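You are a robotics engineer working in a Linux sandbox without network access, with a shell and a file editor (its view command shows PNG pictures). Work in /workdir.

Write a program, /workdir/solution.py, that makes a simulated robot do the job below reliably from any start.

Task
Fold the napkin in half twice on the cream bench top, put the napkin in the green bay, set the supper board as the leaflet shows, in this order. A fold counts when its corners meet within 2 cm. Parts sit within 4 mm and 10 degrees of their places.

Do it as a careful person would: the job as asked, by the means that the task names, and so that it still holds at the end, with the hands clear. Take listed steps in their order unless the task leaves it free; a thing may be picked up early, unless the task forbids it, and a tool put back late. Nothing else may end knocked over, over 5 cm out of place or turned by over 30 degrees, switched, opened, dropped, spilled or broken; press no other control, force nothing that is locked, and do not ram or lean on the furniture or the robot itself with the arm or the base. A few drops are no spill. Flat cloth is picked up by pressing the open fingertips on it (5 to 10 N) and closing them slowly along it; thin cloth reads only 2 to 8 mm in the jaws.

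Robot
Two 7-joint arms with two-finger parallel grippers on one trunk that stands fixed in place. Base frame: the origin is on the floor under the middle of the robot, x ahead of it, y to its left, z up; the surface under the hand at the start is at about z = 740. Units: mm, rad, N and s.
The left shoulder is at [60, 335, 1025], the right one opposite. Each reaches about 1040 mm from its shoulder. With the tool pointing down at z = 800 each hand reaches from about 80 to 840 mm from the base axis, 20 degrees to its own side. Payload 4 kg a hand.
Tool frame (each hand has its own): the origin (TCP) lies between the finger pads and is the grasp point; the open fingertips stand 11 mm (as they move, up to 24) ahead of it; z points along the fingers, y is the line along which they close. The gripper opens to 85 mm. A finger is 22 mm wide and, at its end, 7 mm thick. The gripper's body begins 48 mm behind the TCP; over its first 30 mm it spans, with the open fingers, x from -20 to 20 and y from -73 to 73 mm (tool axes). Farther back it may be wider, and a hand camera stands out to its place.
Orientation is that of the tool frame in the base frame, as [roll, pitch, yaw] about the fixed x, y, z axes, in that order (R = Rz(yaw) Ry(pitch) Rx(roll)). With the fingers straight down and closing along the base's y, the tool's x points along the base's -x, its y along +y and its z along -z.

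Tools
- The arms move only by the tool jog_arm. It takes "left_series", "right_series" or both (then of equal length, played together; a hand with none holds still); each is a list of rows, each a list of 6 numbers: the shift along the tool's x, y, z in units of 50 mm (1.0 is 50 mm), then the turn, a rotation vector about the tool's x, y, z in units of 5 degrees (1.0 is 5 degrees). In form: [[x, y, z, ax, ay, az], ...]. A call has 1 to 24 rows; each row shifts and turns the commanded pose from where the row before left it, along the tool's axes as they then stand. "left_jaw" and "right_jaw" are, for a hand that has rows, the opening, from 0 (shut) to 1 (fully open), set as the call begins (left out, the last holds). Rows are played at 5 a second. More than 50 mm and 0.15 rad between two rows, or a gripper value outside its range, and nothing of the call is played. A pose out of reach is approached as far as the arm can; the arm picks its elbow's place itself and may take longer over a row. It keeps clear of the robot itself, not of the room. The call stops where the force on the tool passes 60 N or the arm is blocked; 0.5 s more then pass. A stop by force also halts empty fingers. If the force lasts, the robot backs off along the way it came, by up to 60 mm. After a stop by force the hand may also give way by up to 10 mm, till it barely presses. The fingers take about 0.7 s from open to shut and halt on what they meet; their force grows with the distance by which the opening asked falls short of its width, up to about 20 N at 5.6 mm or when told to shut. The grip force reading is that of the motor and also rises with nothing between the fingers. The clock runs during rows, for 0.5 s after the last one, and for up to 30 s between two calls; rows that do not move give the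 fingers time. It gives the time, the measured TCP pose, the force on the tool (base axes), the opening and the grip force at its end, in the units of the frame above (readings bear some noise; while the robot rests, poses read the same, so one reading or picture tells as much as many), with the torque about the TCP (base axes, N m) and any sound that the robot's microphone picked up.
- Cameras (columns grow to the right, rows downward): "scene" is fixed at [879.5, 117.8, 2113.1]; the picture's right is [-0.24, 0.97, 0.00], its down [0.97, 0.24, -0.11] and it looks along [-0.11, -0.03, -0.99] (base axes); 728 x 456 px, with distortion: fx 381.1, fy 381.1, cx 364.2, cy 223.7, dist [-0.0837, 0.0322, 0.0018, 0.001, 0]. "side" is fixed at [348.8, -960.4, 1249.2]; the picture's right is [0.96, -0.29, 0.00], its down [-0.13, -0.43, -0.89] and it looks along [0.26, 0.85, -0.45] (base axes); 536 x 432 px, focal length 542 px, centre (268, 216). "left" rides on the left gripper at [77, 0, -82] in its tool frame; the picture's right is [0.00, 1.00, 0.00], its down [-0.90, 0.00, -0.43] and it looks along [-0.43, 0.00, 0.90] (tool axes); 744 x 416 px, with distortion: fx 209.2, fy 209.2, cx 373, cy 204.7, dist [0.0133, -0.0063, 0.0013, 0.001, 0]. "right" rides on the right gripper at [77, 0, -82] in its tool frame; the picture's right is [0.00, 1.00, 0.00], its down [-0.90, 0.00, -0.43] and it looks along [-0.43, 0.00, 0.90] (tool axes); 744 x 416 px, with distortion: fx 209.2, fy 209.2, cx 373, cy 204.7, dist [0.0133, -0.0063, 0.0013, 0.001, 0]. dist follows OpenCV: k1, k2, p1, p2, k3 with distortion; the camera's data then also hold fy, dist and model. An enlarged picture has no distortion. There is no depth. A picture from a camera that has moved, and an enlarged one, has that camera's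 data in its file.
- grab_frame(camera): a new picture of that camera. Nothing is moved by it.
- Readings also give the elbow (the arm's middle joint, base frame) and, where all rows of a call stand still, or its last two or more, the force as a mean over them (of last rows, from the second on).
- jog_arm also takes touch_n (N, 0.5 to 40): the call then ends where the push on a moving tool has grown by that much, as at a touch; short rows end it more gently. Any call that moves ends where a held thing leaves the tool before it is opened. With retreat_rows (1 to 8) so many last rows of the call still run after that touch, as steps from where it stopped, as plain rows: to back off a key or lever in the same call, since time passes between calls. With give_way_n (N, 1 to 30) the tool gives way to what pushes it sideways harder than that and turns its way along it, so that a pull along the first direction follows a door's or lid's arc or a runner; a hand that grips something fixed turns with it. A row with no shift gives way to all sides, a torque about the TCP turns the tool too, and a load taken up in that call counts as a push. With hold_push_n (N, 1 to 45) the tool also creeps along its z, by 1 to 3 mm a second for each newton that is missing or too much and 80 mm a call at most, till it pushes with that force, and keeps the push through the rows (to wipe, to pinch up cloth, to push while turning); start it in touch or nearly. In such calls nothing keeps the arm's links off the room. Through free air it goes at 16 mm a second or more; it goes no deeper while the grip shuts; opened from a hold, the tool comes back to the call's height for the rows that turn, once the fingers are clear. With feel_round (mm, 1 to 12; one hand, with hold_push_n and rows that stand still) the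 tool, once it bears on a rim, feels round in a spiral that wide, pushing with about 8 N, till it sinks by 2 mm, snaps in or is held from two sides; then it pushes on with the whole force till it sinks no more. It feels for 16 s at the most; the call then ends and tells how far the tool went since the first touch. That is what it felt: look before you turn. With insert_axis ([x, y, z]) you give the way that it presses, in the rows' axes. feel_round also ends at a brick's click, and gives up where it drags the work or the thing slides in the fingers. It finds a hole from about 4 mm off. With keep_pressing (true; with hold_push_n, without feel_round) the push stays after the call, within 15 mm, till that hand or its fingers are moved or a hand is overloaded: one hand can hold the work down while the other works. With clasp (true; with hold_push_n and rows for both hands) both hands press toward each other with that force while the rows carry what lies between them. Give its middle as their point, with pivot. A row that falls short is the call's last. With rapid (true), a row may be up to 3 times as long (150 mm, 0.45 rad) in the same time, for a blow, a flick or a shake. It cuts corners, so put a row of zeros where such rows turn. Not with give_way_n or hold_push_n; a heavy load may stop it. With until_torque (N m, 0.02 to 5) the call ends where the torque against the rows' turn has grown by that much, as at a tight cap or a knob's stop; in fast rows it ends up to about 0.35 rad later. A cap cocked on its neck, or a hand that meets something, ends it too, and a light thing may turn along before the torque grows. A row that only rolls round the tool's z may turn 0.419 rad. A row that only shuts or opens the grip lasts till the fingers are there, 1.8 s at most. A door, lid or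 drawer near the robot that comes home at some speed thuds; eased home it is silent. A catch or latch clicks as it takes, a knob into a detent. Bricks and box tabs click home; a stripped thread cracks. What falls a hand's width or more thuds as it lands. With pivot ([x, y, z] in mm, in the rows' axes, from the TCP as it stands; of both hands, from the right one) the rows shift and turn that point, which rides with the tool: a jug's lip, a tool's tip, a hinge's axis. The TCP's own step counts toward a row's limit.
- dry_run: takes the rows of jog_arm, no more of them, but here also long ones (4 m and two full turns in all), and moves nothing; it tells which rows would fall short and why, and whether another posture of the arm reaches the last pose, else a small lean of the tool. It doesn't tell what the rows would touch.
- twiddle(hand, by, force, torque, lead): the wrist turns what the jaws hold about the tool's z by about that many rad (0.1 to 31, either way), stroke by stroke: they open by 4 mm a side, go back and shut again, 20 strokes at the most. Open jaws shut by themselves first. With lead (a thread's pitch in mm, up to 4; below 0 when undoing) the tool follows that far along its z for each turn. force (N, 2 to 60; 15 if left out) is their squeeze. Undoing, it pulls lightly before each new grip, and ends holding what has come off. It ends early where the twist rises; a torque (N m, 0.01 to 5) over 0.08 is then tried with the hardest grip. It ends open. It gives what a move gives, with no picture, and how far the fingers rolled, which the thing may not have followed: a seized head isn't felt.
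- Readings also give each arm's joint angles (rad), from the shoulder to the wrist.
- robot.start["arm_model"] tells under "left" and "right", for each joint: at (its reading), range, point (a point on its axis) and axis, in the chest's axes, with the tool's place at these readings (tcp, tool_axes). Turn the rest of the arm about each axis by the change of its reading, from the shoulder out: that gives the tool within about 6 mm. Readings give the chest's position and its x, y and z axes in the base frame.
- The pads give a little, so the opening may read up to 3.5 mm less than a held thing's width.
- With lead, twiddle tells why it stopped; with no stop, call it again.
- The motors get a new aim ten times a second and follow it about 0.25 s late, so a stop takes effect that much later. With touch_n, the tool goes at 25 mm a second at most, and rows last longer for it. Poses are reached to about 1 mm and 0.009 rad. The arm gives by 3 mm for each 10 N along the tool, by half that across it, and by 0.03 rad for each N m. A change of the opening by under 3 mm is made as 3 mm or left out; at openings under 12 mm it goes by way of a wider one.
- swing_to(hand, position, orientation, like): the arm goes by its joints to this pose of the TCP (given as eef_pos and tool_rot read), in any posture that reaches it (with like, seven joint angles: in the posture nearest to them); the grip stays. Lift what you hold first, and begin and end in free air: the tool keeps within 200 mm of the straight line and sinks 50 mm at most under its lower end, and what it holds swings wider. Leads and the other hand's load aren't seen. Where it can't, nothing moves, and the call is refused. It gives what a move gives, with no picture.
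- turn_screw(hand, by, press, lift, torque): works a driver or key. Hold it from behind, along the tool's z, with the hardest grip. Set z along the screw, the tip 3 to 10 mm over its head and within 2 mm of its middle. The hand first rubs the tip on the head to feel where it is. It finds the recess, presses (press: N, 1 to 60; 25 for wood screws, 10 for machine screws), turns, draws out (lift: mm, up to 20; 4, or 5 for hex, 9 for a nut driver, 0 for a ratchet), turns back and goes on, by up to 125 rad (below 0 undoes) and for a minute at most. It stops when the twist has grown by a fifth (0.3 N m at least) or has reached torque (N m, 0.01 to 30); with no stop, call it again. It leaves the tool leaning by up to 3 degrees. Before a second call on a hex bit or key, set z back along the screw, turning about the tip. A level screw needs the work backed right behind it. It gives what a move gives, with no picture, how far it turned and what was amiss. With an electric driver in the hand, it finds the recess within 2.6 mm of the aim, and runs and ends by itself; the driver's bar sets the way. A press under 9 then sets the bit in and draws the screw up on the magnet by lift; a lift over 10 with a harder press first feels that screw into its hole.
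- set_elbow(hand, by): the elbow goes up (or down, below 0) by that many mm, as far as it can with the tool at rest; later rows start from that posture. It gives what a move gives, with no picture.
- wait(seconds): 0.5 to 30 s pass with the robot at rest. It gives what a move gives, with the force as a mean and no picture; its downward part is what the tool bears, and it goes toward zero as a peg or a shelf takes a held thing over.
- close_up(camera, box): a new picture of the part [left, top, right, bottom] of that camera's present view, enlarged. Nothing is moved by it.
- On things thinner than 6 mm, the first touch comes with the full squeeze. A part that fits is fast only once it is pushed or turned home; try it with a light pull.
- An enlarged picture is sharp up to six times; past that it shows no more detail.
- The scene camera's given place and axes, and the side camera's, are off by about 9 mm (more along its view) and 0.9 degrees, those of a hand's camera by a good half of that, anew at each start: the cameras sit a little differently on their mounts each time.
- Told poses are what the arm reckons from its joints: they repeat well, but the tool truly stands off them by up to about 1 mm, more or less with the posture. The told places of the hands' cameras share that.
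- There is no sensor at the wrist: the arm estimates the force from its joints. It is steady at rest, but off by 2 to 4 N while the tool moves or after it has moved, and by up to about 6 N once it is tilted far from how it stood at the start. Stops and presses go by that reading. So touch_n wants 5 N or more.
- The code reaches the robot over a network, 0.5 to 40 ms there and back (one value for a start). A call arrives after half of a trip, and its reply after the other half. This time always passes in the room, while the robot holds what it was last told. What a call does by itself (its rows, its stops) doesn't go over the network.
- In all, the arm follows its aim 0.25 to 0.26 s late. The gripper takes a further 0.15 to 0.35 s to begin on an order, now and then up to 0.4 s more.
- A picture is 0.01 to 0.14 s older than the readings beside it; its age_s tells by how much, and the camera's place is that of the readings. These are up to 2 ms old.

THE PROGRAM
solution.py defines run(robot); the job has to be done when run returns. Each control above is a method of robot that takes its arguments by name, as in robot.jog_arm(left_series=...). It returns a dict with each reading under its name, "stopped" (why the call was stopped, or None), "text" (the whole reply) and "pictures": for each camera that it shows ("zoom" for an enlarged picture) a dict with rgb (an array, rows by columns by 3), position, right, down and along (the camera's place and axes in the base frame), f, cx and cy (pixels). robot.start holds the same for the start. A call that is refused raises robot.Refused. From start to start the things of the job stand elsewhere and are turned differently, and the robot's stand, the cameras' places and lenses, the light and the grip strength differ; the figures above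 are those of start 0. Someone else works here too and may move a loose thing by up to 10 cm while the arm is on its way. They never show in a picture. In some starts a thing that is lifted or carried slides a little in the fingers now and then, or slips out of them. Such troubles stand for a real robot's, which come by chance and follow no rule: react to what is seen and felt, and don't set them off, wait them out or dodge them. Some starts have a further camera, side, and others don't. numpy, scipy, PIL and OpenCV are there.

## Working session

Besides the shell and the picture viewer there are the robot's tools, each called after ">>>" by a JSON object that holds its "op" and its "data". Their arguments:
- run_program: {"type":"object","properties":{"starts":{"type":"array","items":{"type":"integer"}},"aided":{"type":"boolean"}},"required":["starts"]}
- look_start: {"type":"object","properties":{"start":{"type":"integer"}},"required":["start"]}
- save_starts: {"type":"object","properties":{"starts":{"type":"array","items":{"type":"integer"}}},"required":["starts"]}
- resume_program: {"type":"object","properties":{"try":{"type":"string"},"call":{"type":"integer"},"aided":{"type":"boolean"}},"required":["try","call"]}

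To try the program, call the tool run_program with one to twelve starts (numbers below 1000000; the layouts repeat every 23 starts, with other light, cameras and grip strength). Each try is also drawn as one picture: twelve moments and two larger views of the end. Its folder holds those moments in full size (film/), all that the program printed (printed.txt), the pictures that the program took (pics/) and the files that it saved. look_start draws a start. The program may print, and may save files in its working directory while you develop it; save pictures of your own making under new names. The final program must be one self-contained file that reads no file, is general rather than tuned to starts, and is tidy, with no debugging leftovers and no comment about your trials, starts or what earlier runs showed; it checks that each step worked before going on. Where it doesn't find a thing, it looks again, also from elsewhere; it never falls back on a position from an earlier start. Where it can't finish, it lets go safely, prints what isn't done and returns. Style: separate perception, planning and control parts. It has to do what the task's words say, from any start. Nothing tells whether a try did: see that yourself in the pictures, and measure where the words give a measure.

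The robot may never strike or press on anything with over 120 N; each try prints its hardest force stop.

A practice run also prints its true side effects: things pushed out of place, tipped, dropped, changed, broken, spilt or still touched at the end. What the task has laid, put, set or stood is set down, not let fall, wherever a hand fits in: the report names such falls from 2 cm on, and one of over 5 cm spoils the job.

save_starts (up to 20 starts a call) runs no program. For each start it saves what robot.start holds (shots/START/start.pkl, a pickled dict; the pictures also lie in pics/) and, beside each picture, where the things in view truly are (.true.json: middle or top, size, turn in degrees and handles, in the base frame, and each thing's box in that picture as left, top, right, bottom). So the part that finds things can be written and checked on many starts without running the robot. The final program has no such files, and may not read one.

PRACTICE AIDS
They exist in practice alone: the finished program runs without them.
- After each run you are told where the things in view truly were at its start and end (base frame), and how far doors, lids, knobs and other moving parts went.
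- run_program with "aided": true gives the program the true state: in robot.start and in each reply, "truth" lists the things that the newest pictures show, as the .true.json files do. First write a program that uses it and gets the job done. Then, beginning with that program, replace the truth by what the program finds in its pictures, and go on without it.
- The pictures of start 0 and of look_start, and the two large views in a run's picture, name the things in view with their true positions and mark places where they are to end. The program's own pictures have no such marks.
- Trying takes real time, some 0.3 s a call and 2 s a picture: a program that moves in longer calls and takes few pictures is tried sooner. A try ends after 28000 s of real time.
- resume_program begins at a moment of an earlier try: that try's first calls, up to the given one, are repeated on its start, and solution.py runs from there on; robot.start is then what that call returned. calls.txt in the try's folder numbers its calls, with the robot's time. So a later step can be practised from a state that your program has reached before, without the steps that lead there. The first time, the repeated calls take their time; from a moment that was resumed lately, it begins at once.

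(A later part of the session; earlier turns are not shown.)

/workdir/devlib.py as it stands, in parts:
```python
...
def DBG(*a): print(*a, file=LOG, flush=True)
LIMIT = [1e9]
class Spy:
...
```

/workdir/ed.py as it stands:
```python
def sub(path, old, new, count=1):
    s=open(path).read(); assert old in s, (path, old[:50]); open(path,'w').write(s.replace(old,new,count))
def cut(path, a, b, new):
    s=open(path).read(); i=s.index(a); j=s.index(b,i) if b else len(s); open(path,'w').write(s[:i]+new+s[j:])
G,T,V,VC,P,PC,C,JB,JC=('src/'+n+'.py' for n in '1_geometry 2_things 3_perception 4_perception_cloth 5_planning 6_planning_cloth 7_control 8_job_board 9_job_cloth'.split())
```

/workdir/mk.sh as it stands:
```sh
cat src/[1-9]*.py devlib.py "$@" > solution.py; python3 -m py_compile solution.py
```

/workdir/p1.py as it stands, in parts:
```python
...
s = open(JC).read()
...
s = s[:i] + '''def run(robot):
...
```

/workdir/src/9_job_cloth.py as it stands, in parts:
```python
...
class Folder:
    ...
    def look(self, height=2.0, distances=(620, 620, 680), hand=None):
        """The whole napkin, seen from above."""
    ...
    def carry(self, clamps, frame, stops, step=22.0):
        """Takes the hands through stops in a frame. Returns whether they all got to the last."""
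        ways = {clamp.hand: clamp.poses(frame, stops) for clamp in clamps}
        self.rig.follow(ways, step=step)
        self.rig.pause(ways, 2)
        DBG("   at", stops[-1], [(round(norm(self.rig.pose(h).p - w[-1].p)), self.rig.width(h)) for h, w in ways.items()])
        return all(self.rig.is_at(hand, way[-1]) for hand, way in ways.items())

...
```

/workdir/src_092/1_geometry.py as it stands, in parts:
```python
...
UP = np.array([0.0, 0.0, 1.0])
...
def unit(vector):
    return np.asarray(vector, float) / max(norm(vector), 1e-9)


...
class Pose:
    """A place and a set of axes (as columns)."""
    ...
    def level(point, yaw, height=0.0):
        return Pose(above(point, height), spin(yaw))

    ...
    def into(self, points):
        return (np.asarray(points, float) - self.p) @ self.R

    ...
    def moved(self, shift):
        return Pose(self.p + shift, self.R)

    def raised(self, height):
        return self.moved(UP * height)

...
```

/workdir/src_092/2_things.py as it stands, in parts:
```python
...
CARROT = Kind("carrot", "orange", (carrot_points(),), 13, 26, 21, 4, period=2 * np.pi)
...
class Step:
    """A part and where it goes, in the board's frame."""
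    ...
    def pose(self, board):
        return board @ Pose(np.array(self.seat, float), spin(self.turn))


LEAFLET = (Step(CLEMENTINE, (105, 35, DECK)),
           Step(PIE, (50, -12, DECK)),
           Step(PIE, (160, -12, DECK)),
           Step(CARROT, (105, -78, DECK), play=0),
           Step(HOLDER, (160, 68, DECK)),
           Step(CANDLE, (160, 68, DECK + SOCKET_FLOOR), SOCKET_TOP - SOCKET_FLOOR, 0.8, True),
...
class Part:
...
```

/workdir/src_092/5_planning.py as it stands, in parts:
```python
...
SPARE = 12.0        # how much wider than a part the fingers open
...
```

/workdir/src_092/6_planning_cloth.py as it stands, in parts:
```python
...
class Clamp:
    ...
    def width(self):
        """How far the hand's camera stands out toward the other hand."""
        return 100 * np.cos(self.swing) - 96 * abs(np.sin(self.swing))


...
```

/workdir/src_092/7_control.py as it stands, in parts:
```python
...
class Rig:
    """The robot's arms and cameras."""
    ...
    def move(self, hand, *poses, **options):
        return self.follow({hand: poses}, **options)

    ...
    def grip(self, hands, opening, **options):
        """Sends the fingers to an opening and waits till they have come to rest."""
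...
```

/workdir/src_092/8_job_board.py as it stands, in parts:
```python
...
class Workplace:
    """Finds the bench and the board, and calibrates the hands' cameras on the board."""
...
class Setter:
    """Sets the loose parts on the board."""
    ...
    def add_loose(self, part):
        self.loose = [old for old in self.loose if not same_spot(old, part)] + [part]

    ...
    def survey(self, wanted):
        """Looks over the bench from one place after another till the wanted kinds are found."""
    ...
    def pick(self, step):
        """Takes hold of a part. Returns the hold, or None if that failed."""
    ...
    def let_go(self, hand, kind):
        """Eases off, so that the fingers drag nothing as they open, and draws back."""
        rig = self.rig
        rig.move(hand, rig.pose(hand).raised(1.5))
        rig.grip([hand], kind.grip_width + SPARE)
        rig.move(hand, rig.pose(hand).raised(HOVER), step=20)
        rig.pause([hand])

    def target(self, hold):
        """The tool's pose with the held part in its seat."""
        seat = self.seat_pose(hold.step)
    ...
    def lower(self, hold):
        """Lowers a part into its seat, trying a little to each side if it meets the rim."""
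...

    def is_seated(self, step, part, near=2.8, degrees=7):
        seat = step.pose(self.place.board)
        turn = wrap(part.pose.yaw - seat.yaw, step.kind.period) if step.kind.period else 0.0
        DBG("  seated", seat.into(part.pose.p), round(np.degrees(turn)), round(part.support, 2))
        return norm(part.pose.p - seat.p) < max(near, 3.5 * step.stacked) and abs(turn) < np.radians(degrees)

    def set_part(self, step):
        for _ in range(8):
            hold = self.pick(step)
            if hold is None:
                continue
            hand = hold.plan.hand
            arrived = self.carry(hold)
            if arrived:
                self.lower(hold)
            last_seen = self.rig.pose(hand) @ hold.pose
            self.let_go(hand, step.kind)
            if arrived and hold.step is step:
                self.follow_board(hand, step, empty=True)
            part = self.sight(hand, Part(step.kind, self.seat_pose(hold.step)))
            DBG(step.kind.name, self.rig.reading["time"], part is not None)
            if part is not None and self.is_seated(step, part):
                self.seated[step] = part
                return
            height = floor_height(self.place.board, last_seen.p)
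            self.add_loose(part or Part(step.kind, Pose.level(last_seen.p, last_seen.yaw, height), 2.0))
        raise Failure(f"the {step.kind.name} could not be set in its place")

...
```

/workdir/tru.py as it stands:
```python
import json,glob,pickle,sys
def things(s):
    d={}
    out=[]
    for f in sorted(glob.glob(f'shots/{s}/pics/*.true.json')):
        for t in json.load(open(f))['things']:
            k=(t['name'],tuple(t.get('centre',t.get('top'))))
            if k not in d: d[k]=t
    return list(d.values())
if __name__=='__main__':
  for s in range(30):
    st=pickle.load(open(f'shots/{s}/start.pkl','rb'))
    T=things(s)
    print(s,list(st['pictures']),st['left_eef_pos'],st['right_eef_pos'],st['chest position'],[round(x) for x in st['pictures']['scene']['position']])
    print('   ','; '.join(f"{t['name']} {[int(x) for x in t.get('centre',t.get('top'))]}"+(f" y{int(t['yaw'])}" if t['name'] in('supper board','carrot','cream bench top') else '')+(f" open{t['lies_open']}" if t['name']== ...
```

View /workdir/v/m.png

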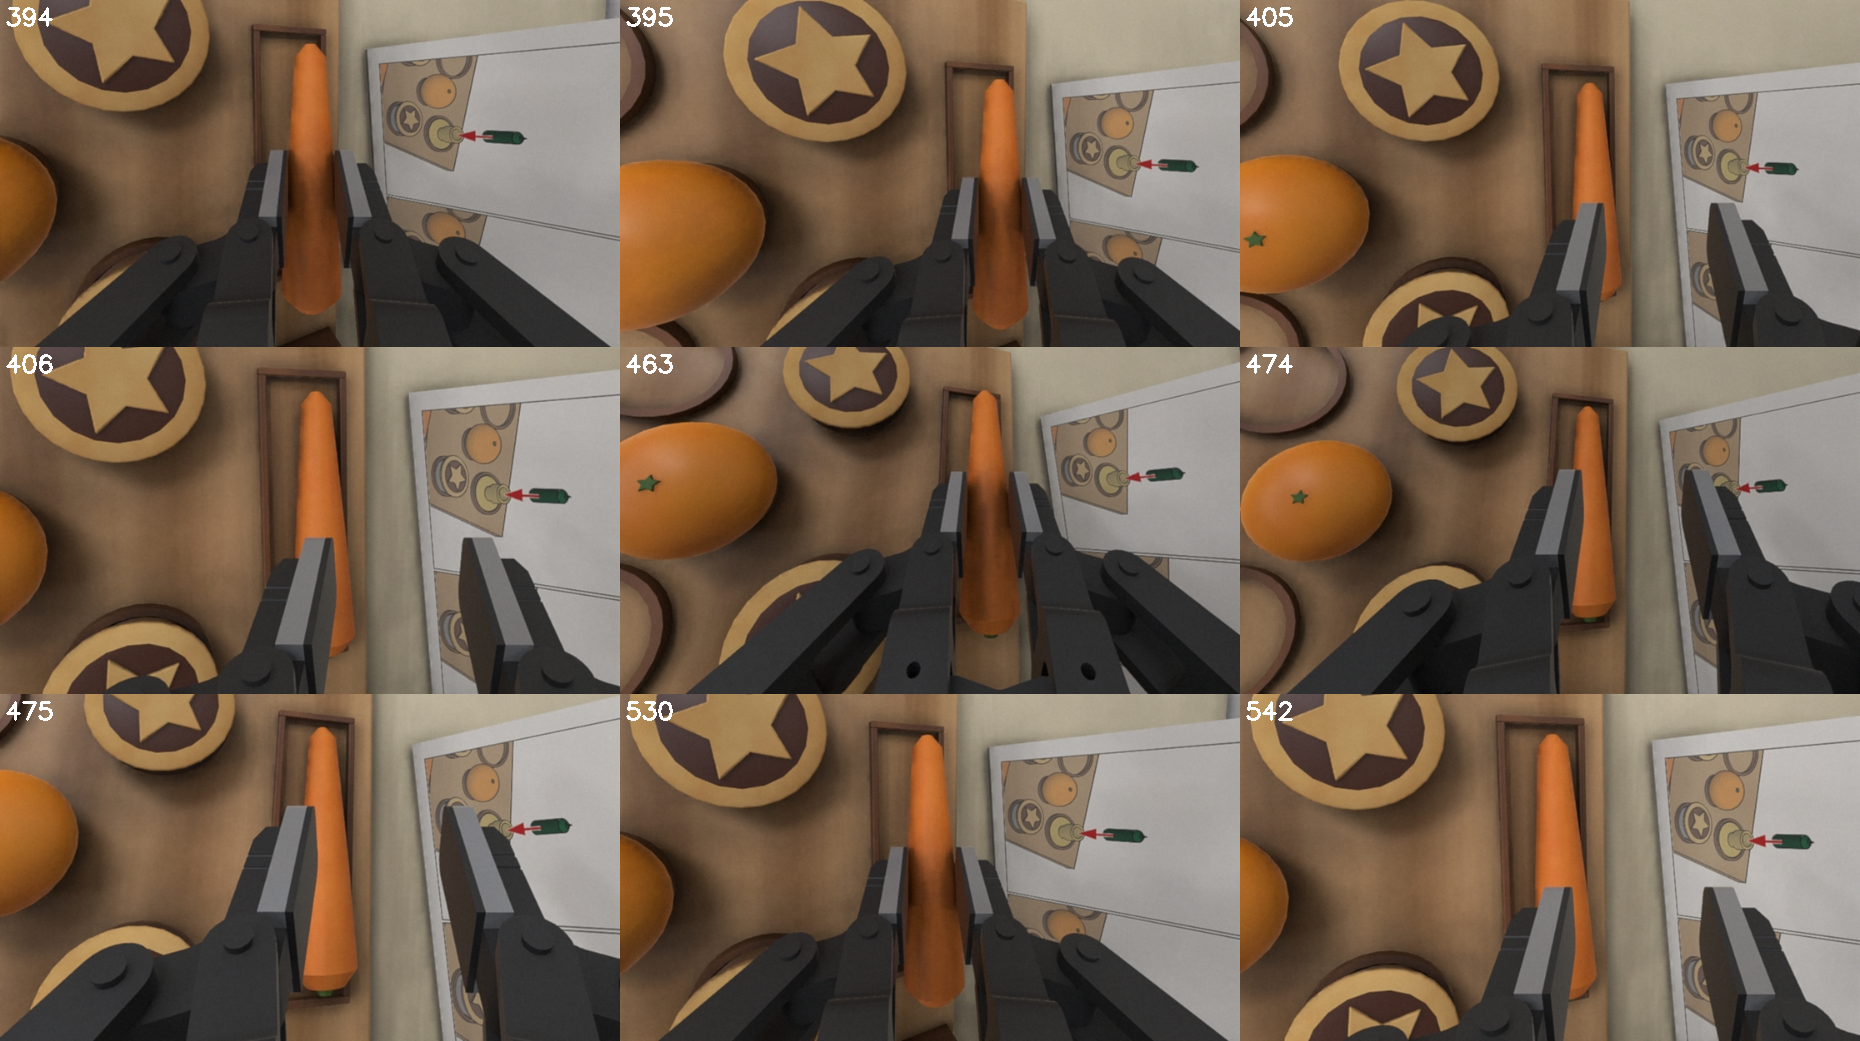

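```bash
cd /workdir && grep -n -B6 -A8 -E 'pick failed| lost' runs/093_start73/log.txt | cut -c1-190 | head -70; echo ----; grep -E '   dry' runs/093_start47/log.txt runs/093_start89/log.txt | cut -c1-260; echo; sed -n '/^milk bottle/,$p' runs/093_start71/log.txt | cut -c1-150
```

```text
73-   at (-45, 130, 0.9) [(1, 20.1)]
74-   twisted right [0.01, -0.04, 0.76, 1.73, 0.02, 1.24, 0.0] [-0.25, -0.02, 0.52, 1.72, 0.01, 1.24, 0.01]
75-o09 t451 n219 0.23  box 147 149 | -200,6,15 -196,2,20 -200,0,13 -202,8,14 10:8 20:6 21:8 30:3 31:10 32:8
76-  in bay 219 [-7.6 -1.9] 3 -9 3 [[-81,-86,-5],[-77,-82,0],[-75,-86,-7],[-83,-88,-6]]
77-DONE 219 451.1
78-  approach clementine right (array([0.1, 0.6, 0. ]), 1.0)
79:  pick failed None 61.2 [-0.5 -0.1 38.4]
80-  approach clementine right None
81-  approach clementine right (array([0.9, 0.5, 0. ]), 1.0)
82-  hold 46.1 25.3 (array([ 0.5, -0.9,  0. ]), 0.73)
83-  held 46.1 [-0.7  0.1  0.7] 0.0 0.85 0.83 ('true', array([-0.5,  1. , -0.5]))
84-  lift [29, 29, 29, 29, 29, 30]
85-  held 46.1 [ 0.1 -0.  -0.2] 0.0 0.75 0.8 ('true', array([-0.2,  1.2, -0.1]))
86-  held 46.1 [ 0.3  0.5 -0.3] 0.0 0.73 0.82 ('true', array([0.1, 1.4, 0. ]))
87-  refit (3, 2) 297 [0.1 0.5 0. ]
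--
125-  seated [-0.5 -0.2  0. ] 0 0.98
126-  approach candle holder right (array([-1. ,  0.3,  0. ]), 0.92)
127-  hold 23.6 39.2 (array([ 0.4, -0.3,  0. ]), 0.88)
128-  held 23.6 [-0.   0.1  0.2] 0.1 0.88 0.88 ('true', array([ 0.5,  0.7, -0.3]))
129-  lift [18, 18, 18, 36, 51, 51, 51, 65, 65, 65, 65]
130-   STOP 398 row 5 (right hand): the held thing left the tool; the commanded pose is now the meas
131:  lost 13.6 [ 571.  -169.7  760.2]
132-candle holder 616.3 False
133-  approach candle holder right (array([-0.5,  2.9,  0. ]), 0.95)
134-  hold 23.6 40.4 (array([ 0.2, -0.1,  0. ]), 0.88)
135-  held 23.6 [-0.4  0.1  0.4] -0.0 0.88 0.86 ('true', array([-0.5,  1.2, -0.1]))
136-  lift [18, 18, 18, 18, 18, 29, 43, 48, 48, 50, 65, 65, 30]
137-  held 23.6 [-0.   0.3 -0.3] -0.3 0.91 0.91 ('true', array([-0.7,  0.7, -0.4]))
138-  held 23.6 [-0.1  0.1 -0.2] -0.4 0.86 0.89 ('true', array([-0.8,  0.8,  0.3]))
139-  refit (3, 2) 97 [0.7 0.5 0. ]
--
166-  seated [ 0.2 -1.7  0. ] 1 0.75
167-  approach milk bottle right (array([0.3, 0. , 0. ]), 0.83)
168-  hold 30.8 38.1 (array([ 0. , -0.3,  0. ]), 0.77)
169-  held 30.8 [ 0.4 -0.1  0.2] -0.0 0.77 0.73 ('true', array([ 0.1,  0.7, -0.1]))
170-  lift [18, 18, 18, 29, 48, 48, 65, 65, 65, 65, 30]
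171-   STOP 521 row 4 (right hand): the held thing left the tool; the commanded pose is now the meas
172:  lost 20.4 [ 644.4 -488.5  758.6]
173-milk bottle 728.3 False
174-  approach milk bottle right None
175-  approach milk bottle right (array([0.5, 0.2, 0. ]), 0.82)
176-  hold 30.4 38.2 (array([ 0.2, -0.3,  0. ]), 0.78)
177-  held 30.4 [ 0.   0.1 -0. ] 0.0 0.72 0.73 ('true', array([-0.4,  0.4, -0.6]))
178-  lift [18, 18, 18, 31, 48, 48, 65, 65, 65, 65]
179-  held 30.4 [-0.8 -0.1  2.7] -0.1 0.77 0.43 ('true', array([-0.5,  0.8,  2.5]))
180-  held 30.4 [-0.1 -0.1  0.4] -0.0 0.76 0.76 ('true', array([-0.3,  0.9,  0.5]))
----
runs/093_start47/log.txt:   dry left hand would fall short: row 10, 11 (row 10: joint 7 at its end (1 is at the shoulder); short by 73.0 mm and 0.087 rad; another posture of the arm 
runs/093_start89/log.txt:   dry left hand would fall short: row 10 (row 10: joint 7 at its end (1 is at the shoulder); short by 42.0 mm and 0.052 rad; another posture of the arm reac

milk bottle 770.0 True
  seated [-0.6 -0.5  0. ] 0 0.85
  refit (3, 2) 202 [ 0.8 -0.1  0. ]
  seated [ 0.6 -0.2  0. ] 0 0.77
  seated [ 0.6 -0.9  0. ] -1 1.0
  seated [0.3 0.7 0. ] 0 1.0
  seated [5.1 0.7 0. ] 0 0.77
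  seated [ 0.5 -2.4  0. ] -1 0.7
  seated [-0.5 -1.1  0. ] 0 0.85
INSPECT ['carrot']
  refit (3, 2) 176 [-0.   0.1  0. ]
  seated [-0.1  0.6  0. ] 0 0.77
INSPECT []
END 584 779.6
```

```bash
cd /workdir && python3 lg.py 093 72 | cut -c1-240; grep -h -A1 '^carrot' runs/09[0-3]_*/log.txt | grep seated | tr '\n' ';' | sed 's/  seated //g'; echo; grep -h -E 'FOLD[12]' runs/093_*/log.txt | cut -c1-150
```

```text
72 pull sl2 sl2 h[0,0]<-18,-13/-17,-8> W1.5/1.5<-22,-3/-17,-8> TA@100 L[14,9] L[12,3] L[15,3] h[5,2]<> sl2 h[2,0]<-21,-11/-21,-10> W1.5/1.5<-24,6/-25,6> TA@167 L[3,2] 
    F1@189[2,0,2]=4/6 sl1 TU@197 h[0,3]<-20,-9/-20,-16> W2.0/2.0<-23,6/-27,7> TA@211 L[2,1] 
    F2@233[2,1]=8 del:[0.06, sl1 dia(1,0,0)<-36,-11/-37,-16/-31,-16/-27,-19> W2.9<-38,13/-41,13/-36,11/-34,10> ob6 BAY [-5.2 -0.9] 2 -14 2 =5 DO@278
[-0.4 -0.   0. ] 1 0.97;[ 0.2 -0.4  0. ] 0 1.0;[-0.7 -0.3  0. ] 1 0.93;[1.2 4.1 0. ] 1 0.87;[-362.4  184.9  -12. ] -95 0.9;[1.1 2.  0. ] 1 0.87;[-0.7 -0.2  0. ] 1 0.9;[-2.4 -0.3  0. ] 1 0.85;[-0.9 -0.6  0. ] 1 0.95;[0.3 1.9 0. ] 1 0.7;[-1.4 -0.2  0. ] 0 1.0;[-4.9 -0.5  0. ] 0 1.0;[152.8  92.2 -12. ] 103 1.0;[-0.8 -0.3  0. ] 1 1.0;[-0.5  0.4  0. ] 0 0.97;[-0.4 -4.3  0. ] 1 0.97;[154.5  31.8 -12. ] 86 0.98;[-0.8 -1.2  0. ] 0 0.77;[ 0.4 -4.9  0. ] 0 0.87;[-363.6  182.2  -12. ] -94 0.9;[ 0.1 -2.5  0. ] 1 0.83;[-3.4 -0.6  0. ] -1 0.83;[141.4  42.  -12. ] 89 1.0;[-0.1  0.3  0. ] 0 0.78;[-0.2  0.4  0. ] 0 0.88;[-0.5 -0.2  0. ] 0 0.98;[ 0.1 -0.3  0. ] 1 0.87;[ 0.2 -0.1  0. ] 1 0.88;[-0.4  0.4  0. ] 0 1.0;[ 0.7 -0.6  0. ] 0 0.98;[-0.4 -4.6  0. ] 0 0.72;[-352.4   79.6  -12. ] -84 0.75;[ 0.7 -3.8  0. ] 2 0.73;[-356.    77.9  -12. ] -82 0.77;[ 1.3 -4.4  0. ] 1 0.73;[-358.5   78.3  -12. ] -81 0.78;[ 1.6 -2.9  0. ] 1 0.8;[-358.4   79.2  -12. ] -81 0.85;[-0.2  0.1  0. ] 0 0.9;[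 1.3 -0.4  0. ] 0 0.9;
FOLD1 135 [2. 5. 2.] [[12,-143,2],[19,-146,4],[43,162,2],[36,164,1]]
FOLD2 190 [7. 2.] [[37,5,2],[36,-6,6],[44,-1,1],[42,4,2]]
FOLD1 128 [3. 1. 2.] [[41,-50,1],[42,-53,6],[41,258,4],[40,259,1]]
FOLD2 171 [2. 1.] [[34,176,1],[34,176,7],[39,176,1],[38,176,2]]
FOLD1 141 [2. 1. 2.] [[42,-50,3],[43,-49,4],[50,263,1],[44,261,1]]
FOLD2 186 [1. 1.] [[30,228,4],[33,227,5],[33,227,1],[34,231,1]]
FOLD1 189 [2. 0. 2.] [[27,-67,1],[28,-71,1],[20,244,4],[26,247,5]]
FOLD2 233 [2. 1.] [[17,195,4],[12,195,3],[19,192,1],[18,189,1]]
FOLD1 130 [4. 4. 2.] [[24,-133,1],[30,-132,9],[46,176,2],[38,176,1]]
FOLD2 176 [1. 2.] [[47,90,5],[36,87,20],[33,83,1],[35,92,3]]
FOLD1 135 [2. 2. 2.] [[43,-40,4],[41,-38,5],[55,276,5],[47,273,1]]
FOLD2 179 [1. 1.] [[25,197,5],[28,197,5],[29,197,1],[30,201,1]]
FOLD1 119 [3. 2. 3.] [[47,-77,4],[46,-77,5],[42,235,4],[39,234,3]]
FOLD2 165 [2. 1.] [[18,178,4],[20,181,4],[26,180,1],[26,181,1]]
FOLD1 122 [2. 1. 4.] [[41,-147,1],[43,-143,9],[51,164,2],[43,165,1]]
FOLD2 166 [1. 3.] [[33,98,4],[36,95,16],[25,89,1],[30,101,1]]
FOLD1 165 [3. 3. 2.] [[35,278,1],[47,-30,1],[51,-31,1],[41,279,2]]
FOLD2 211 [2. 2.] [[32,206,1],[37,206,2],[38,206,3],[30,201,1]]
FOLD1 119 [2. 1. 3.] [[38,-57,1],[39,-55,2],[49,254,2],[41,252,1]]
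FOLD2 163 [1. 2.] [[29,128,4],[32,126,5],[32,126,1],[32,132,1]]
FOLD1 160 [2. 1. 2.] [[23,-82,1],[23,-83,2],[40,229,5],[38,229,1]]
FOLD2 204 [1. 2.] [[20,163,2],[19,163,3],[27,166,1],[28,167,1]]
FOLD1 138 [2. 2. 3.] [[43,-187,6],[45,-185,10],[55,124,2],[52,125,1]]
FOLD2 182 [2. 2.] [[15,-40,4],[16,-42,5],[24,-38,1],[24,-37,2]]
```

```bash
cd /workdir && cat > p2.py <<'EOF'
from ed import *
sub(JB, '''        rig.move(hand, rig.pose(hand).raised(1.5))
        rig.grip([hand], kind.grip_width + SPARE)
''', '''        rig.move(hand, rig.pose(hand).raised(1.5))
        if kind is CARROT:      # its slot leaves the fingers no room to open
            rig.grip([hand], rig.width(hand) + 4.3)
            across = rig.pose(hand).R[:, 1]
            rig.move(hand, rig.pose(hand).moved(14 * unit(UP - across[2] * across)), step=4)
        rig.grip([hand], kind.grip_width + SPARE)
''')
sub(JB, '''    def is_seated(self, step, part, near=2.8, degrees=7):''', '''    def is_seated(self, step, part, near, degrees):''')
sub(JB, '''    def set_part(self, step):
        for _ in range(8):''', '''    def set_part(self, step):
        for attempt in range(9):''')
sub(JB, '''self.is_seated(step, part):''', '''self.is_seated(step, part, 2.9 + 0.15 * attempt, 7):''')
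EOF
python3 p2.py && cat > dev_carrot.py <<'EOF'
def run(robot):
    rig = Rig(Spy(robot)); LIMIT[0] = 400
    try:
        place = Workplace(rig); setter = Setter(place); setter.survey([step.kind for step in LEAFLET])
        step = LEAFLET[3]
        for k in range(3):
            setter.set_part(step)
            rig.look(place.near)
            b, c = Spy.me.truth['green bay'], Spy.me.truth['carrot']
            B = Pose.level(b['top'], np.radians(b['yaw']))
            DBG('TRUE', B.into(c['centre'])[:2] - [205, -78], c['yaw'] - b['yaw'], b['top'], 'roll', np.degrees(np.arcsin(rig.pose('left').R[2, 1])), np.degrees(np.arcsin(rig.pose('right').R[2, 1])))
            if k < 2:
                part = setter.seated.pop(step); setter.add_loose(part)
                old = Setter.next_stop
                Setter.next_stop = lambda s, st, p: Step(st.kind, tuple(s.place.board.into(s.free_spot.p)), play=0, turn=s.free_spot.yaw - s.place.board.yaw)
                hold = setter.pick(step); setter.carry(hold); setter.lower(hold); seen = rig.pose(hold.plan.hand) @ hold.pose
                setter.let_go(hold.plan.hand, CARROT); setter.add_loose(Part(CARROT, Pose.level(seen.p, seen.yaw), 2.0))
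                Setter.next_stop = old
    except Failure as e:
        print(e); DBG(e)
EOF
sh mk.sh dev_carrot.py; python3 -c "
from tru import things
print([t for t in things(15) if t['name'] in('carrot','green bay')])"
```

```text
[{'name': 'green bay', 'top': [739.0, -119.0, 752.0], 'size': [194.0, 194.0], 'yaw': 85.0}, {'name': 'carrot', 'centre': [727.0, -264.0, 749.0], 'size': [109.0, 26.0, 26.0], 'yaw': 0.0, 'tilt': 10, 'foot_top_z': [731.0, 768.0], 'box': [116, 253, 151, 289]}]
```

>>> {"op": "run_program", "data": {"starts": [84,56,38,33,19,1], "aided": true}}

```text
start 84: the program crashed; ended at 183 s after 161 calls; force stops 0; side effects: none; picture: runs/094_start84/film.png
truly, at the start (base frame, mm): napkin middle [678.0, 380.0, 755.0], its own corners [[689.0, 426.0, 741.0], [766.0, 390.0, 741.0], [739.0, 265.0, 741.0], [550.0, 437.0, 741.0]], 35% lying open; cream bench top top [840.0, 130.0, 740.0], turned -90.0 degrees; green bay top [739.0, -119.0, 752.0], turned 85.0 degrees; milk bottle middle [865.0, -383.0, 786.0], turned -39.0 degrees; candle holder middle [581.0, 87.0, 757.0], turned -80.0 degrees; clementine middle [540.0, -89.0, 760.0], turned -168.0 degrees; mince pie middle [696.0, -371.0, 751.0], turned 137.0 degrees; mince pie middle [575.0, -176.0, 751.0], turned -79.0 degrees; candle middle [511.0, -29.0, 766.0], turned -147.0 degrees; candle ring middle [562.0, 232.0, 744.0], turned -71.0 degrees; carrot middle [727.0, -264.0, 749.0], turned 0.0 degrees; candle rest middle [555.0, -290.0, 748.0], turned -90.0 degrees; supper board middle [748.0, -19.0, 753.0], turned 85.0 degrees
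truly, at the end (base frame, mm): napkin middle [678.0, 380.0, 755.0], its own corners [[689.0, 426.0, 741.0], [766.0, 390.0, 741.0], [739.0, 265.0, 741.0], [550.0, 437.0, 741.0]], 35% lying open; cream bench top top [840.0, 130.0, 740.0], turned -90.0 degrees; green bay top [738.0, -119.0, 752.0], turned 85.0 degrees; milk bottle middle [865.0, -383.0, 786.0], turned -39.0 degrees; candle holder middle [581.0, 87.0, 757.0], turned -80.0 degrees; clementine middle [540.0, -89.0, 760.0], turned -168.0 degrees; mince pie middle [696.0, -371.0, 751.0], turned 137.0 degrees; mince pie middle [575.0, -176.0, 751.0], turned -79.0 degrees; candle middle [511.0, -29.0, 766.0], turned -147.0 degrees; candle ring middle [562.0, 232.0, 744.0], turned -71.0 degrees; carrot middle [834.0, 80.0, 761.0], turned 84.0 degrees; supper board middle [747.0, -19.0, 753.0], turned 85.0 degrees; leaflet middle [991.0, -79.0, 873.0], turned -89.0 degrees
Traceback (most recent call last):
  File "solution.py", line 2695, in run
    hold = setter.pick(step); setter.carry(hold); setter.lower(hold); seen = rig.pose(hold.plan.hand) @ hold.pose
                              ~~~~~~~~~~~~^^^^^^
  File "solution.py", line 2079, in carry
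    rig, hand, step = self.rig, hold.plan.hand, hold.step
                                ^^^^^^^^^
AttributeError: 'NoneType' object has no attribute 'plan'

start 56: the program ran to its end; ended at 368 s after 360 calls; force stops 0; side effects: none; picture: runs/094_start56/film.png
truly, at the start (base frame, mm): napkin middle [674.0, 239.0, 755.0], its own corners [[711.0, 274.0, 741.0], [757.0, 208.0, 752.0], [683.0, 139.0, 741.0], [564.0, 319.0, 741.0]], 35% lying open; cream bench top top [840.0, 30.0, 740.0], turned -90.0 degrees; green bay top [762.0, -252.0, 752.0], turned 93.0 degrees; milk bottle middle [644.0, -483.0, 786.0], turned -134.0 degrees; candle holder middle [562.0, -15.0, 757.0], turned -120.0 degrees; clementine middle [575.0, -113.0, 760.0], turned -84.0 degrees; mince pie middle [586.0, -213.0, 751.0], turned -72.0 degrees; mince pie middle [574.0, -307.0, 751.0], turned -66.0 degrees; candle middle [839.0, -455.0, 766.0], turned 6.0 degrees; candle ring middle [534.0, 66.0, 744.0], turned 114.0 degrees; carrot middle [667.0, -416.0, 749.0], turned -1.0 degrees; candle rest middle [555.0, -390.0, 748.0], turned -90.0 degrees; supper board middle [756.0, -152.0, 753.0], turned 93.0 degrees
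truly, at the end (base frame, mm): napkin middle [674.0, 239.0, 755.0], its own corners [[711.0, 274.0, 741.0], [757.0, 208.0, 752.0], [683.0, 139.0, 741.0], [564.0, 319.0, 741.0]], 35% lying open; cream bench top top [840.0, 30.0, 740.0], turned -90.0 degrees; green bay top [757.0, -253.0, 752.0], turned 95.0 degrees; milk bottle middle [644.0, -483.0, 786.0], turned -134.0 degrees; candle holder middle [562.0, -15.0, 757.0], turned -120.0 degrees; clementine middle [575.0, -113.0, 760.0], turned -84.0 degrees; mince pie middle [586.0, -213.0, 751.0], turned -72.0 degrees; mince pie middle [574.0, -307.0, 751.0], turned -66.0 degrees; candle middle [839.0, -455.0, 766.0], turned 6.0 degrees; candle ring middle [534.0, 66.0, 744.0], turned 114.0 degrees; carrot middle [818.0, -41.0, 762.0], turned 95.0 degrees; supper board middle [749.0, -153.0, 753.0], turned 95.0 degrees; leaflet middle [1036.0, -187.0, 873.0], turned -92.0 degrees; candle rest middle [555.0, -390.0, 748.0], turned -90.0 degrees

start 38: the program crashed; ended at 111 s after 88 calls; force stops 0; side effects: none; picture: runs/094_start38/film.png
truly, at the start (base frame, mm): napkin middle [678.0, 380.0, 755.0], its own corners [[689.0, 426.0, 741.0], [766.0, 390.0, 741.0], [739.0, 265.0, 741.0], [550.0, 437.0, 741.0]], 35% lying open; cream bench top top [840.0, 130.0, 740.0], turned -90.0 degrees; green bay top [739.0, -119.0, 752.0], turned 85.0 degrees; milk bottle middle [865.0, -383.0, 786.0], turned -39.0 degrees; candle holder middle [581.0, 87.0, 757.0], turned -80.0 degrees; clementine middle [540.0, -89.0, 760.0], turned -168.0 degrees; mince pie middle [696.0, -371.0, 751.0], turned 137.0 degrees; mince pie middle [575.0, -176.0, 751.0], turned -79.0 degrees; candle middle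 [511.0, -29.0, 766.0], turned -147.0 degrees; candle ring middle [562.0, 232.0, 744.0], turned -71.0 degrees; carrot middle [727.0, -264.0, 749.0], turned 0.0 degrees; candle rest middle [555.0, -290.0, 748.0], turned -90.0 degrees; supper board middle [748.0, -19.0, 753.0], turned 85.0 degrees
truly, at the end (base frame, mm): napkin middle [678.0, 380.0, 755.0], its own corners [[689.0, 426.0, 741.0], [766.0, 390.0, 741.0], [739.0, 265.0, 741.0], [550.0, 437.0, 741.0]], 35% lying open; cream bench top top [840.0, 130.0, 740.0], turned -90.0 degrees; green bay top [739.0, -119.0, 752.0], turned 85.0 degrees; milk bottle middle [865.0, -383.0, 786.0], turned -39.0 degrees; candle holder middle [581.0, 87.0, 757.0], turned -80.0 degrees; clementine middle [540.0, -89.0, 760.0], turned -168.0 degrees; mince pie middle [696.0, -371.0, 751.0], turned 137.0 degrees; mince pie middle [575.0, -176.0, 751.0], turned -79.0 degrees; candle middle [511.0, -29.0, 766.0], turned -147.0 degrees; candle ring middle [562.0, 232.0, 744.0], turned -71.0 degrees; carrot middle [835.0, 79.0, 762.0], turned 85.0 degrees; supper board middle [748.0, -19.0, 753.0], turned 85.0 degrees; leaflet middle [991.0, -79.0, 873.0], turned -89.0 degrees
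Traceback (most recent call last):
  File "solution.py", line 2695, in run
    hold = setter.pick(step); setter.carry(hold); setter.lower(hold); seen = rig.pose(hold.plan.hand) @ hold.pose
                              ~~~~~~~~~~~~^^^^^^
  File "solution.py", line 2079, in carry
    rig, hand, step = self.rig, hold.plan.hand, hold.step
                                ^^^^^^^^^
AttributeError: 'NoneType' object has no attribute 'plan'

start 33: the program crashed; ended at 313 s after 305 calls; force stops 0; side effects: none; picture: runs/094_start33/film.png
truly, at the start (base frame, mm): napkin middle [674.0, 239.0, 755.0], its own corners [[711.0, 274.0, 741.0], [757.0, 208.0, 752.0], [683.0, 139.0, 741.0], [564.0, 319.0, 741.0]], 35% lying open; cream bench top top [840.0, 30.0, 740.0], turned -90.0 degrees; green bay top [762.0, -252.0, 752.0], turned 93.0 degrees; milk bottle middle [644.0, -483.0, 786.0], turned -134.0 degrees; candle holder middle [562.0, -15.0, 757.0], turned -120.0 degrees; clementine middle [575.0, -113.0, 760.0], turned -84.0 degrees; mince pie middle [586.0, -213.0, 751.0], turned -72.0 degrees; mince pie middle [574.0, -307.0, 751.0], turned -66.0 degrees; candle middle [839.0, -455.0, 766.0], turned 6.0 degrees; candle ring middle [534.0, 66.0, 744.0], turned 114.0 degrees; carrot middle [667.0, -416.0, 749.0], turned -1.0 degrees; candle rest middle [555.0, -390.0, 748.0], turned -90.0 degrees
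truly, at the end (base frame, mm): napkin middle [674.0, 239.0, 755.0], its own corners [[711.0, 274.0, 741.0], [757.0, 208.0, 752.0], [683.0, 139.0, 741.0], [564.0, 319.0, 741.0]], 35% lying open; cream bench top top [840.0, 30.0, 740.0], turned -90.0 degrees; green bay top [758.0, -253.0, 752.0], turned 94.0 degrees; milk bottle middle [644.0, -483.0, 786.0], turned -134.0 degrees; candle holder middle [562.0, -15.0, 757.0], turned -120.0 degrees; clementine middle [575.0, -113.0, 760.0], turned -84.0 degrees; mince pie middle [586.0, -213.0, 751.0], turned -72.0 degrees; mince pie middle [574.0, -307.0, 751.0], turned -66.0 degrees; candle middle [839.0, -455.0, 766.0], turned 6.0 degrees; candle ring middle [534.0, 66.0, 744.0], turned 114.0 degrees; carrot middle [821.0, -42.0, 761.0], turned 94.0 degrees; supper board middle [750.0, -153.0, 753.0], turned 94.0 degrees; leaflet middle [1036.0, -187.0, 873.0], turned -92.0 degrees; candle rest middle [555.0, -390.0, 748.0], turned -90.0 degrees
Traceback (most recent call last):
  File "solution.py", line 2695, in run
    hold = setter.pick(step); setter.carry(hold); setter.lower(hold); seen = rig.pose(hold.plan.hand) @ hold.pose
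                              ~~~~~~~~~~~~^^^^^^
  File "solution.py", line 2079, in carry
    rig, hand, step = self.rig, hold.plan.hand, hold.step
                                ^^^^^^^^^
AttributeError: 'NoneType' object has no attribute 'plan'

start 19: the program ran to its end; ended at 222 s after 218 calls; force stops 0; side effects: none; picture: runs/094_start19/film.png
truly, at the start (base frame, mm): napkin middle [673.0, -253.0, 755.0], its own corners [[713.0, -270.0, 741.0], [672.0, -335.0, 744.0], [583.0, -325.0, 741.0], [705.0, -115.0, 743.0]], 33% lying open; cream bench top top [615.0, -573.0, 740.0], turned -135.0 degrees; green bay top [488.0, -544.0, 752.0], turned -135.0 degrees; milk bottle middle [234.0, -914.0, 786.0], turned 90.0 degrees; candle holder middle [387.0, -404.0, 757.0], turned -137.0 degrees; clementine middle [302.0, -497.0, 760.0], turned -101.0 degrees; mince pie middle [97.0, -780.0, 751.0], turned -143.0 degrees; mince pie middle [205.0, -598.0, 751.0], turned -124.0 degrees; candle middle [335.0, -950.0, 766.0], turned -99.0 degrees; candle ring middle [519.0, -333.0, 744.0], turned 3.0 degrees; carrot middle [244.0, -808.0, 749.0], turned -32.0 degrees; candle rest middle [117.0, -668.0, 748.0], turned -135.0 degrees
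truly, at the end (base frame, mm): napkin middle [673.0, -253.0, 755.0], its own corners [[713.0, -270.0, 741.0], [672.0, -335.0, 744.0], [583.0, -325.0, 741.0], [705.0, -115.0, 743.0]], 33% lying open; cream bench top top [615.0, -573.0, 740.0], turned -135.0 degrees; green bay top [488.0, -544.0, 752.0], turned -135.0 degrees; milk bottle middle [234.0, -914.0, 786.0], turned 90.0 degrees; candle holder middle [387.0, -404.0, 757.0], turned -137.0 degrees; clementine middle [302.0, -497.0, 760.0], turned -101.0 degrees; mince pie middle [97.0, -780.0, 751.0], turned -143.0 degrees; mince pie middle [205.0, -598.0, 751.0], turned -124.0 degrees; candle middle [335.0, -950.0, 766.0], turned -99.0 degrees; candle ring middle [519.0, -333.0, 744.0], turned 3.0 degrees; carrot middle [288.0, -634.0, 761.0], turned -135.0 degrees; supper board middle [417.0, -615.0, 753.0], turned -135.0 degrees; candle rest middle [117.0, -668.0, 748.0], turned -135.0 degrees; leaflet middle [608.0, -819.0, 873.0], turned -129.0 degrees

start 1: the program ran to its end; ended at 211 s after 213 calls; force stops 0; side effects: none; picture: runs/094_start1/film.png
truly, at the start (base frame, mm): napkin middle [280.0, 704.0, 754.0], its own corners [[283.0, 758.0, 741.0], [367.0, 730.0, 750.0], [384.0, 621.0, 742.0], [143.0, 700.0, 741.0]], 36% lying open; cream bench top top [573.0, 615.0, 740.0], turned -45.0 degrees; green bay top [545.0, 488.0, 752.0], turned -45.0 degrees; milk bottle middle [797.0, 117.0, 786.0], turned 117.0 degrees; candle holder middle [438.0, 373.0, 757.0], turned 46.0 degrees; clementine middle [485.0, 300.0, 760.0], turned -23.0 degrees; mince pie middle [543.0, 239.0, 751.0], turned -53.0 degrees; mince pie middle [587.0, 159.0, 751.0], turned 54.0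 degrees; candle middle [658.0, 185.0, 766.0], turned 51.0 degrees; candle ring middle [358.0, 395.0, 744.0], turned 169.0 degrees; carrot middle [764.0, 202.0, 749.0], turned 40.0 degrees; supper board middle [615.0, 417.0, 753.0], turned -45.0 degrees; candle rest middle [668.0, 117.0, 748.0], turned -45.0 degrees
truly, at the end (base frame, mm): napkin middle [280.0, 704.0, 754.0], its own corners [[283.0, 758.0, 741.0], [367.0, 730.0, 750.0], [384.0, 621.0, 742.0], [143.0, 700.0, 741.0]], 36% lying open; cream bench top top [573.0, 615.0, 740.0], turned -45.0 degrees; green bay top [545.0, 488.0, 752.0], turned -45.0 degrees; milk bottle middle [797.0, 117.0, 786.0], turned 117.0 degrees; candle holder middle [438.0, 373.0, 757.0], turned 46.0 degrees; clementine middle [485.0, 300.0, 760.0], turned -23.0 degrees; mince pie middle [543.0, 239.0, 751.0], turned -53.0 degrees; mince pie middle [587.0, 159.0, 751.0], turned 54.0 degrees; candle middle [658.0, 185.0, 766.0], turned 51.0 degrees; candle ring middle [358.0, 395.0, 744.0], turned 169.0 degrees; carrot middle [632.0, 286.0, 761.0], turned -45.0 degrees; supper board middle [615.0, 417.0, 753.0], turned -45.0 degrees; candle rest middle [668.0, 117.0, 748.0], turned -45.0 degrees; leaflet middle [821.0, 586.0, 873.0], turned -53.0 degrees
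```

```bash
cd /workdir && for s in 84 56 38 33 19 1; do echo "== $s"; grep -E 'TRUE|seated|gap|refit|pick failed|approach' runs/094_start$s/log.txt | cut -c1-110 | sed 's/array//g; s/  */ /g' | tr '\n' ';' | sed 's/TRUE/\nTRUE/g; s/; approach/\n approach/g' | cut -c1-330; echo; done
```

```text
== 84
 approach carrot right (([ 0.4, -0.4, 0. ]), 0.75); refit (3, 2) 218 [0.9 0.9 0. ]; gap (0, 0) [0.2 0.3 0.3] [-0.3, 0.3, 3.3]; refit (3, 2) 262 [0.2 0.1 0. ]; seated [-0.4 -2.5 0. ] 1 0.73;
TRUE [-0.2 -2.5] 1.0 [739.0, -119.0, 752.0] roll 0.20169970180434613 19.537147786252312
 approach carrot right (([-0.1, 0.2, 0. ]), 0.67); gap (0, 0) [-0.2 -0.4 0.4] [-0.7, 1.1, 2.2]
 approach carrot right (([-0.4, -2.6, 0. ]), 0.78); refit (3, 2) 208 [0. 0.2 0. ]; gap (0, 0) [0.1 0.1 0.1] [0.4, 1.7, 6.6]; refit (3, 2) 273 [-1.2 -0.6 0. ]; seated [ 0.5 -1. 0. ] -1 0.73;
TRUE [ 1.6 -0.3] -1.0 [738.0, -119.0, 752.0] roll 0.20169970180434613 19.987760876168863
 approach carrot right (([-0.1, 0.1, 0. ]), 0.67); pick failed [-0.2 -0.3 0. ] 32.9 [ 0.1 -0.7 6.8];

== 56
 approach carrot right (([-0.3, -0.1, 0. ]), 0.87); refit (3, 2) 204 [ 0.1 -0.7 0. ]; gap (0, 0) [ 0.8 -0.9 -0.4] [0.3, 0.9, 4.6]; refit (3, 2) 302 [-2. 0.1 0. ]; seated [-0.5 -1. 0. ] 0 0.87;
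TRUE [-1.1 -2.4] -1.0 [760.0, -252.0, 752.0] roll 0.0895405201057219 20.032285028500098
 approach carrot right (([-0.3, -0.1, 0. ]), 0.77); gap (0, 0) [-0.9 0.5 0.5] [-0.6, -0.1, 1.1]
 approach carrot right (([ 0.1, -4.1, 0. ]), 0.88); refit (3, 2) 207 [-0.4 0.2 0. ]; gap (0, 0) [ 0.5 -0.2 -0.2] [-1.2, -1.8, 1.5]; refit (3, 2) 291 [-1.4 -0.3 0. ]; seated [-0.3 -3.5 0. ] 0 0.88
 approach carrot right (([0.3, 0.1, 0. ]), 0.87); gap (0, 0) [ 0.7 -0.1 -0.1] [-1.4, 0.2, 0.7]; seated [-363.9 186.2 -12. ] -94 0.9
 approach carrot right (([0.1, 0.3, 0. ]), 0.87); refit (3, 2) 204 [ 0.2 -0.3 0. ]; gap (0, 0) [ 0.4 -0.4 -0.3] [1.0, -1.3, 3.9]; refit (3, 2) 301 [-2.2 -0.5 0. ]; seated [-0.5 -3.8 0. ] 1 0.87
 approach carrot right (([-0.1, 0. , 0. ]), 0.87); gap (0, 0) [-0.2 -0.4 -0.4] [-1.5, 0.3, 1.3]; seated [-362.2 185.8 -12. ] -95 0.88
 approach carrot right (([ 0.1, -0.3, 0. ]), 0.87); refit (3, 2) 210 [-0.1 -0.2 0. ]; gap (0, 0) [ 0.5 -0.2 -0.4] [2.1, -0.8, 3.8]; refit (3, 2) 307 [-1.4 -0.1 0. ]; seated [-0.8 -1.1 0. ] 0 0.82;
TRUE [-1.2 -2.1] 0.0 [757.0, -253.0, 752.0] roll 0.0895405201057219 20.04594684678685
 approach carrot right (([0.1, 0.3, 0. ]), 0.87); gap (0, 0) [ 0.3 -0.3 0.4] [-1.7, 0.1, 2.3]
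 approach carrot right (([-0.4, -1.6, 0. ]), 0.93); refit (3, 2) 210 [-0.1 -0. 0. ]; gap (0, 0) [0.1 0.3 0.3] [-0.9, -1.6, 1.6]; refit (3, 2) 308 [-0.3 0.1 0. ]; seated [ 0.8 -0.5 0. ] 0 0.97;
TRUE [ 0.9 -1.2] 0.0 [757.0, -253.0, 752.0] roll 0.08955806746241964 19.62902118583846;

== 38
 approach carrot right (([ 0.9, -1.2, 0. ]), 0.78); refit (3, 2) 199 [-0.4 0.6 0. ]; gap (0, 0) [ 0.7 -0.4 -0.3] [1.5, 0.1, 2.1]; refit (3, 2) 265 [ 0.3 -0.4 0. ]; seated [-0.1 -0.2 0. ] 0 0.82;
TRUE [ 0.6 -0.4] 0.0 [739.0, -119.0, 752.0] roll 0.022859986072680586 19.756038731519045
 approach carrot right (([ 0.2, -0.2, 0. ]), 0.73); pick failed [-0.3 -0. 0. ] 32.8 [-0.6 -0. 5.6];

== 33
 approach carrot right (([ 0.1, -0.5, 0. ]), 0.83); refit (3, 2) 202 [ 0.7 -0.5 0. ]; gap (0, 0) [ 0. 0.4 -0.1] [-0.1, -1.2, 0.9]; refit (3, 2) 284 [-2.2 -0.5 0. ]; seated [ 1.1 -3.4 0. ] 1 0.83
 approach carrot right (([ 0.1, -0.3, 0. ]), 0.78); gap (0, 0) [ 0.3 -0.5 0.2] [-0.3, -0.4, 1.8]; seated [-365.1 184.1 -12. ] -93 0.9
 approach carrot right (([0.2, 0.1, 0. ]), 0.85); refit (3, 2) 199 [0. 0.1 0. ]; gap (0, 0) [ 0.1 -0.6 -0.1] [0.6, -1.3, 3.0]; refit (3, 2) 297 [-1. -0.2 0. ]; seated [ 0.1 -0.9 0. ] 0 0.9;
TRUE [-0. -1.5] 0.0 [760.0, -252.0, 752.0] roll 0.033319556575918056 19.57408701973177
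 approach carrot right (([0.1, 0.2, 0. ]), 0.73); gap (0, 0) [0.6 1. 0. ] [-0.5, -0.3, 2.6]
 approach carrot right (([-0.5, -0.9, 0. ]), 0.83); refit (3, 2) 194 [0. 0.1 0. ]; gap (0, 0) [ 0.7 -0.1 0. ] [-0.6, -2.1, 3.0]; refit (3, 2) 299 [-1.2 -0.2 0. ]; seated [ 0.5 -3.6 0. ] 1 0.87
 approach carrot right (([-0.2, -0.1, 0. ]), 0.8); gap (0, 0) [-0.2 -0.6 -0.3] [0.0, 0.0, 3.3]; seated [-366. 184.4 -12. ] -93 0.87
 approach carrot right (([0.1, 0. , 0. ]), 0.83); refit (3, 2) 188 [0.3 0. 0. ]; gap (0, 0) [ 0.3 -0.6 0. ] [0.6, -1.8, 1.6]; refit (3, 2) 297 [-2.2 -0.4 0. ]; seated [-0.1 -1.6 0. ] 0 0.7;
TRUE [1.1 0.4] 0.0 [758.0, -253.0, 752.0] roll 0.033319556575918056 19.756924778001377
 approach carrot right (([-0. , -0.2, 0. ]), 0.75); pick failed [0.1 0.3 0. ] 33.7 [-0.5 0.4 4.7];

== 19
 approach carrot right (([0.4, 0.4, 0. ]), 1.0); refit (3, 2) 251 [ 0.3 -0.6 0. ]; gap (0, 0) [-0.2 0.2 0.8] [0.1, 1.3, 0.3]; refit (3, 2) 353 [-0.1 0.3 0. ]; seated [-0.3 -0.4 0. ] 0 1.0;
TRUE [0.1 0.2] 0.0 [488.0, -544.0, 752.0] roll 0.08937856670472334 -0.09125214641675401
 approach carrot right (([-0.1, 0. , 0. ]), 1.0); gap (0, 0) [-0.2 -0.6 -0.3] [0.8, 1.8, 0.1]
 approach carrot right (([-1.2, -0.1, 0. ]), 1.0); refit (3, 2) 235 [-0.5 -0.1 0. ]; gap (0, 0) [-0.2 -0.4 1.3] [0.5, 1.1, 0.4]; refit (3, 2) 354 [0.1 0.2 0. ]; seated [-0.1 -0.1 0. ] 0 1.0;
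TRUE [0.1 0.2] 0.0 [488.0, -544.0, 752.0] roll 0.08937856670472334 -0.2631396674607588
 approach carrot right (([ 0.1, -0.3, 0. ]), 1.0); gap (0, 0) [ 0.2 -0.7 -0.1] [0.7, 0.7, 0.0]
 approach carrot right (([-1.2, 0.3, 0. ]), 1.0); refit (3, 2) 252 [ 0.4 -0.2 0. ]; gap (0, 0) [-0.2 -0.2 1. ] [0.0, 0.7, 1.3]; refit (3, 2) 345 [-0.3 0.2 0. ]; seated [-0.3 -0.1 0. ] 0 0.98;
TRUE [0.1 0.2] 0.0 [488.0, -544.0, 752.0] roll 0.08937856670472334 -0.20584296164689644;

== 1
 approach carrot left (([-0.2, 0.5, 0. ]), 1.0); refit (3, 2) 237 [-0.2 -0.2 0. ]; gap (0, 0) [-0.2 0. 0.3] [2.1, -2.1, 1.4]; refit (3, 2) 313 [0.3 0. 0. ]; seated [-1.7 -1.9 0. ] 0 1.0;
TRUE [-1.4 -2.6] 0.0 [545.0, 488.0, 752.0] roll 9.774219326295361 -0.1455574450364745
 approach carrot left (([-0.2, -0. , 0. ]), 1.0); gap (0, 0) [0. 0. 0.3] [1.1, -2.8, 2.6]
 approach carrot left (([-1.6, 0.3, 0. ]), 1.0); refit (3, 2) 223 [-0.3 0.2 0. ]; gap (0, 0) [0.1 0.5 0.1] [0.3, -3.3, 3.1]; refit (3, 2) 325 [ 0.2 -0.2 0. ]; seated [-0.2 -0.5 0. ] -1 0.77;
TRUE [-0.6 -0.5] -2.0 [545.0, 488.0, 752.0] roll 10.175180977891989 -0.1456164690576441
 approach carrot left (([-0.2, 0.1, 0. ]), 0.72); gap (0, 0) [0.7 0.8 0.2] [0.0, -2.4, 3.0]
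 approach carrot left (([-1.4, 0. , 0. ]), 1.0); refit (3, 2) 226 [-0.2 -0.2 0. ]; gap (0, 0) [0. 0.1 1. ] [-3.4, -3.7, 1.5]; refit (3, 2) 312 [0. 0. 0.]; seated [-0.3 -2.6 0. ] 0 0.75;
TRUE [-0.6 -3.3] 0.0 [545.0, 488.0, 752.0] roll 10.117993294680147 -0.1455574450364745;
```

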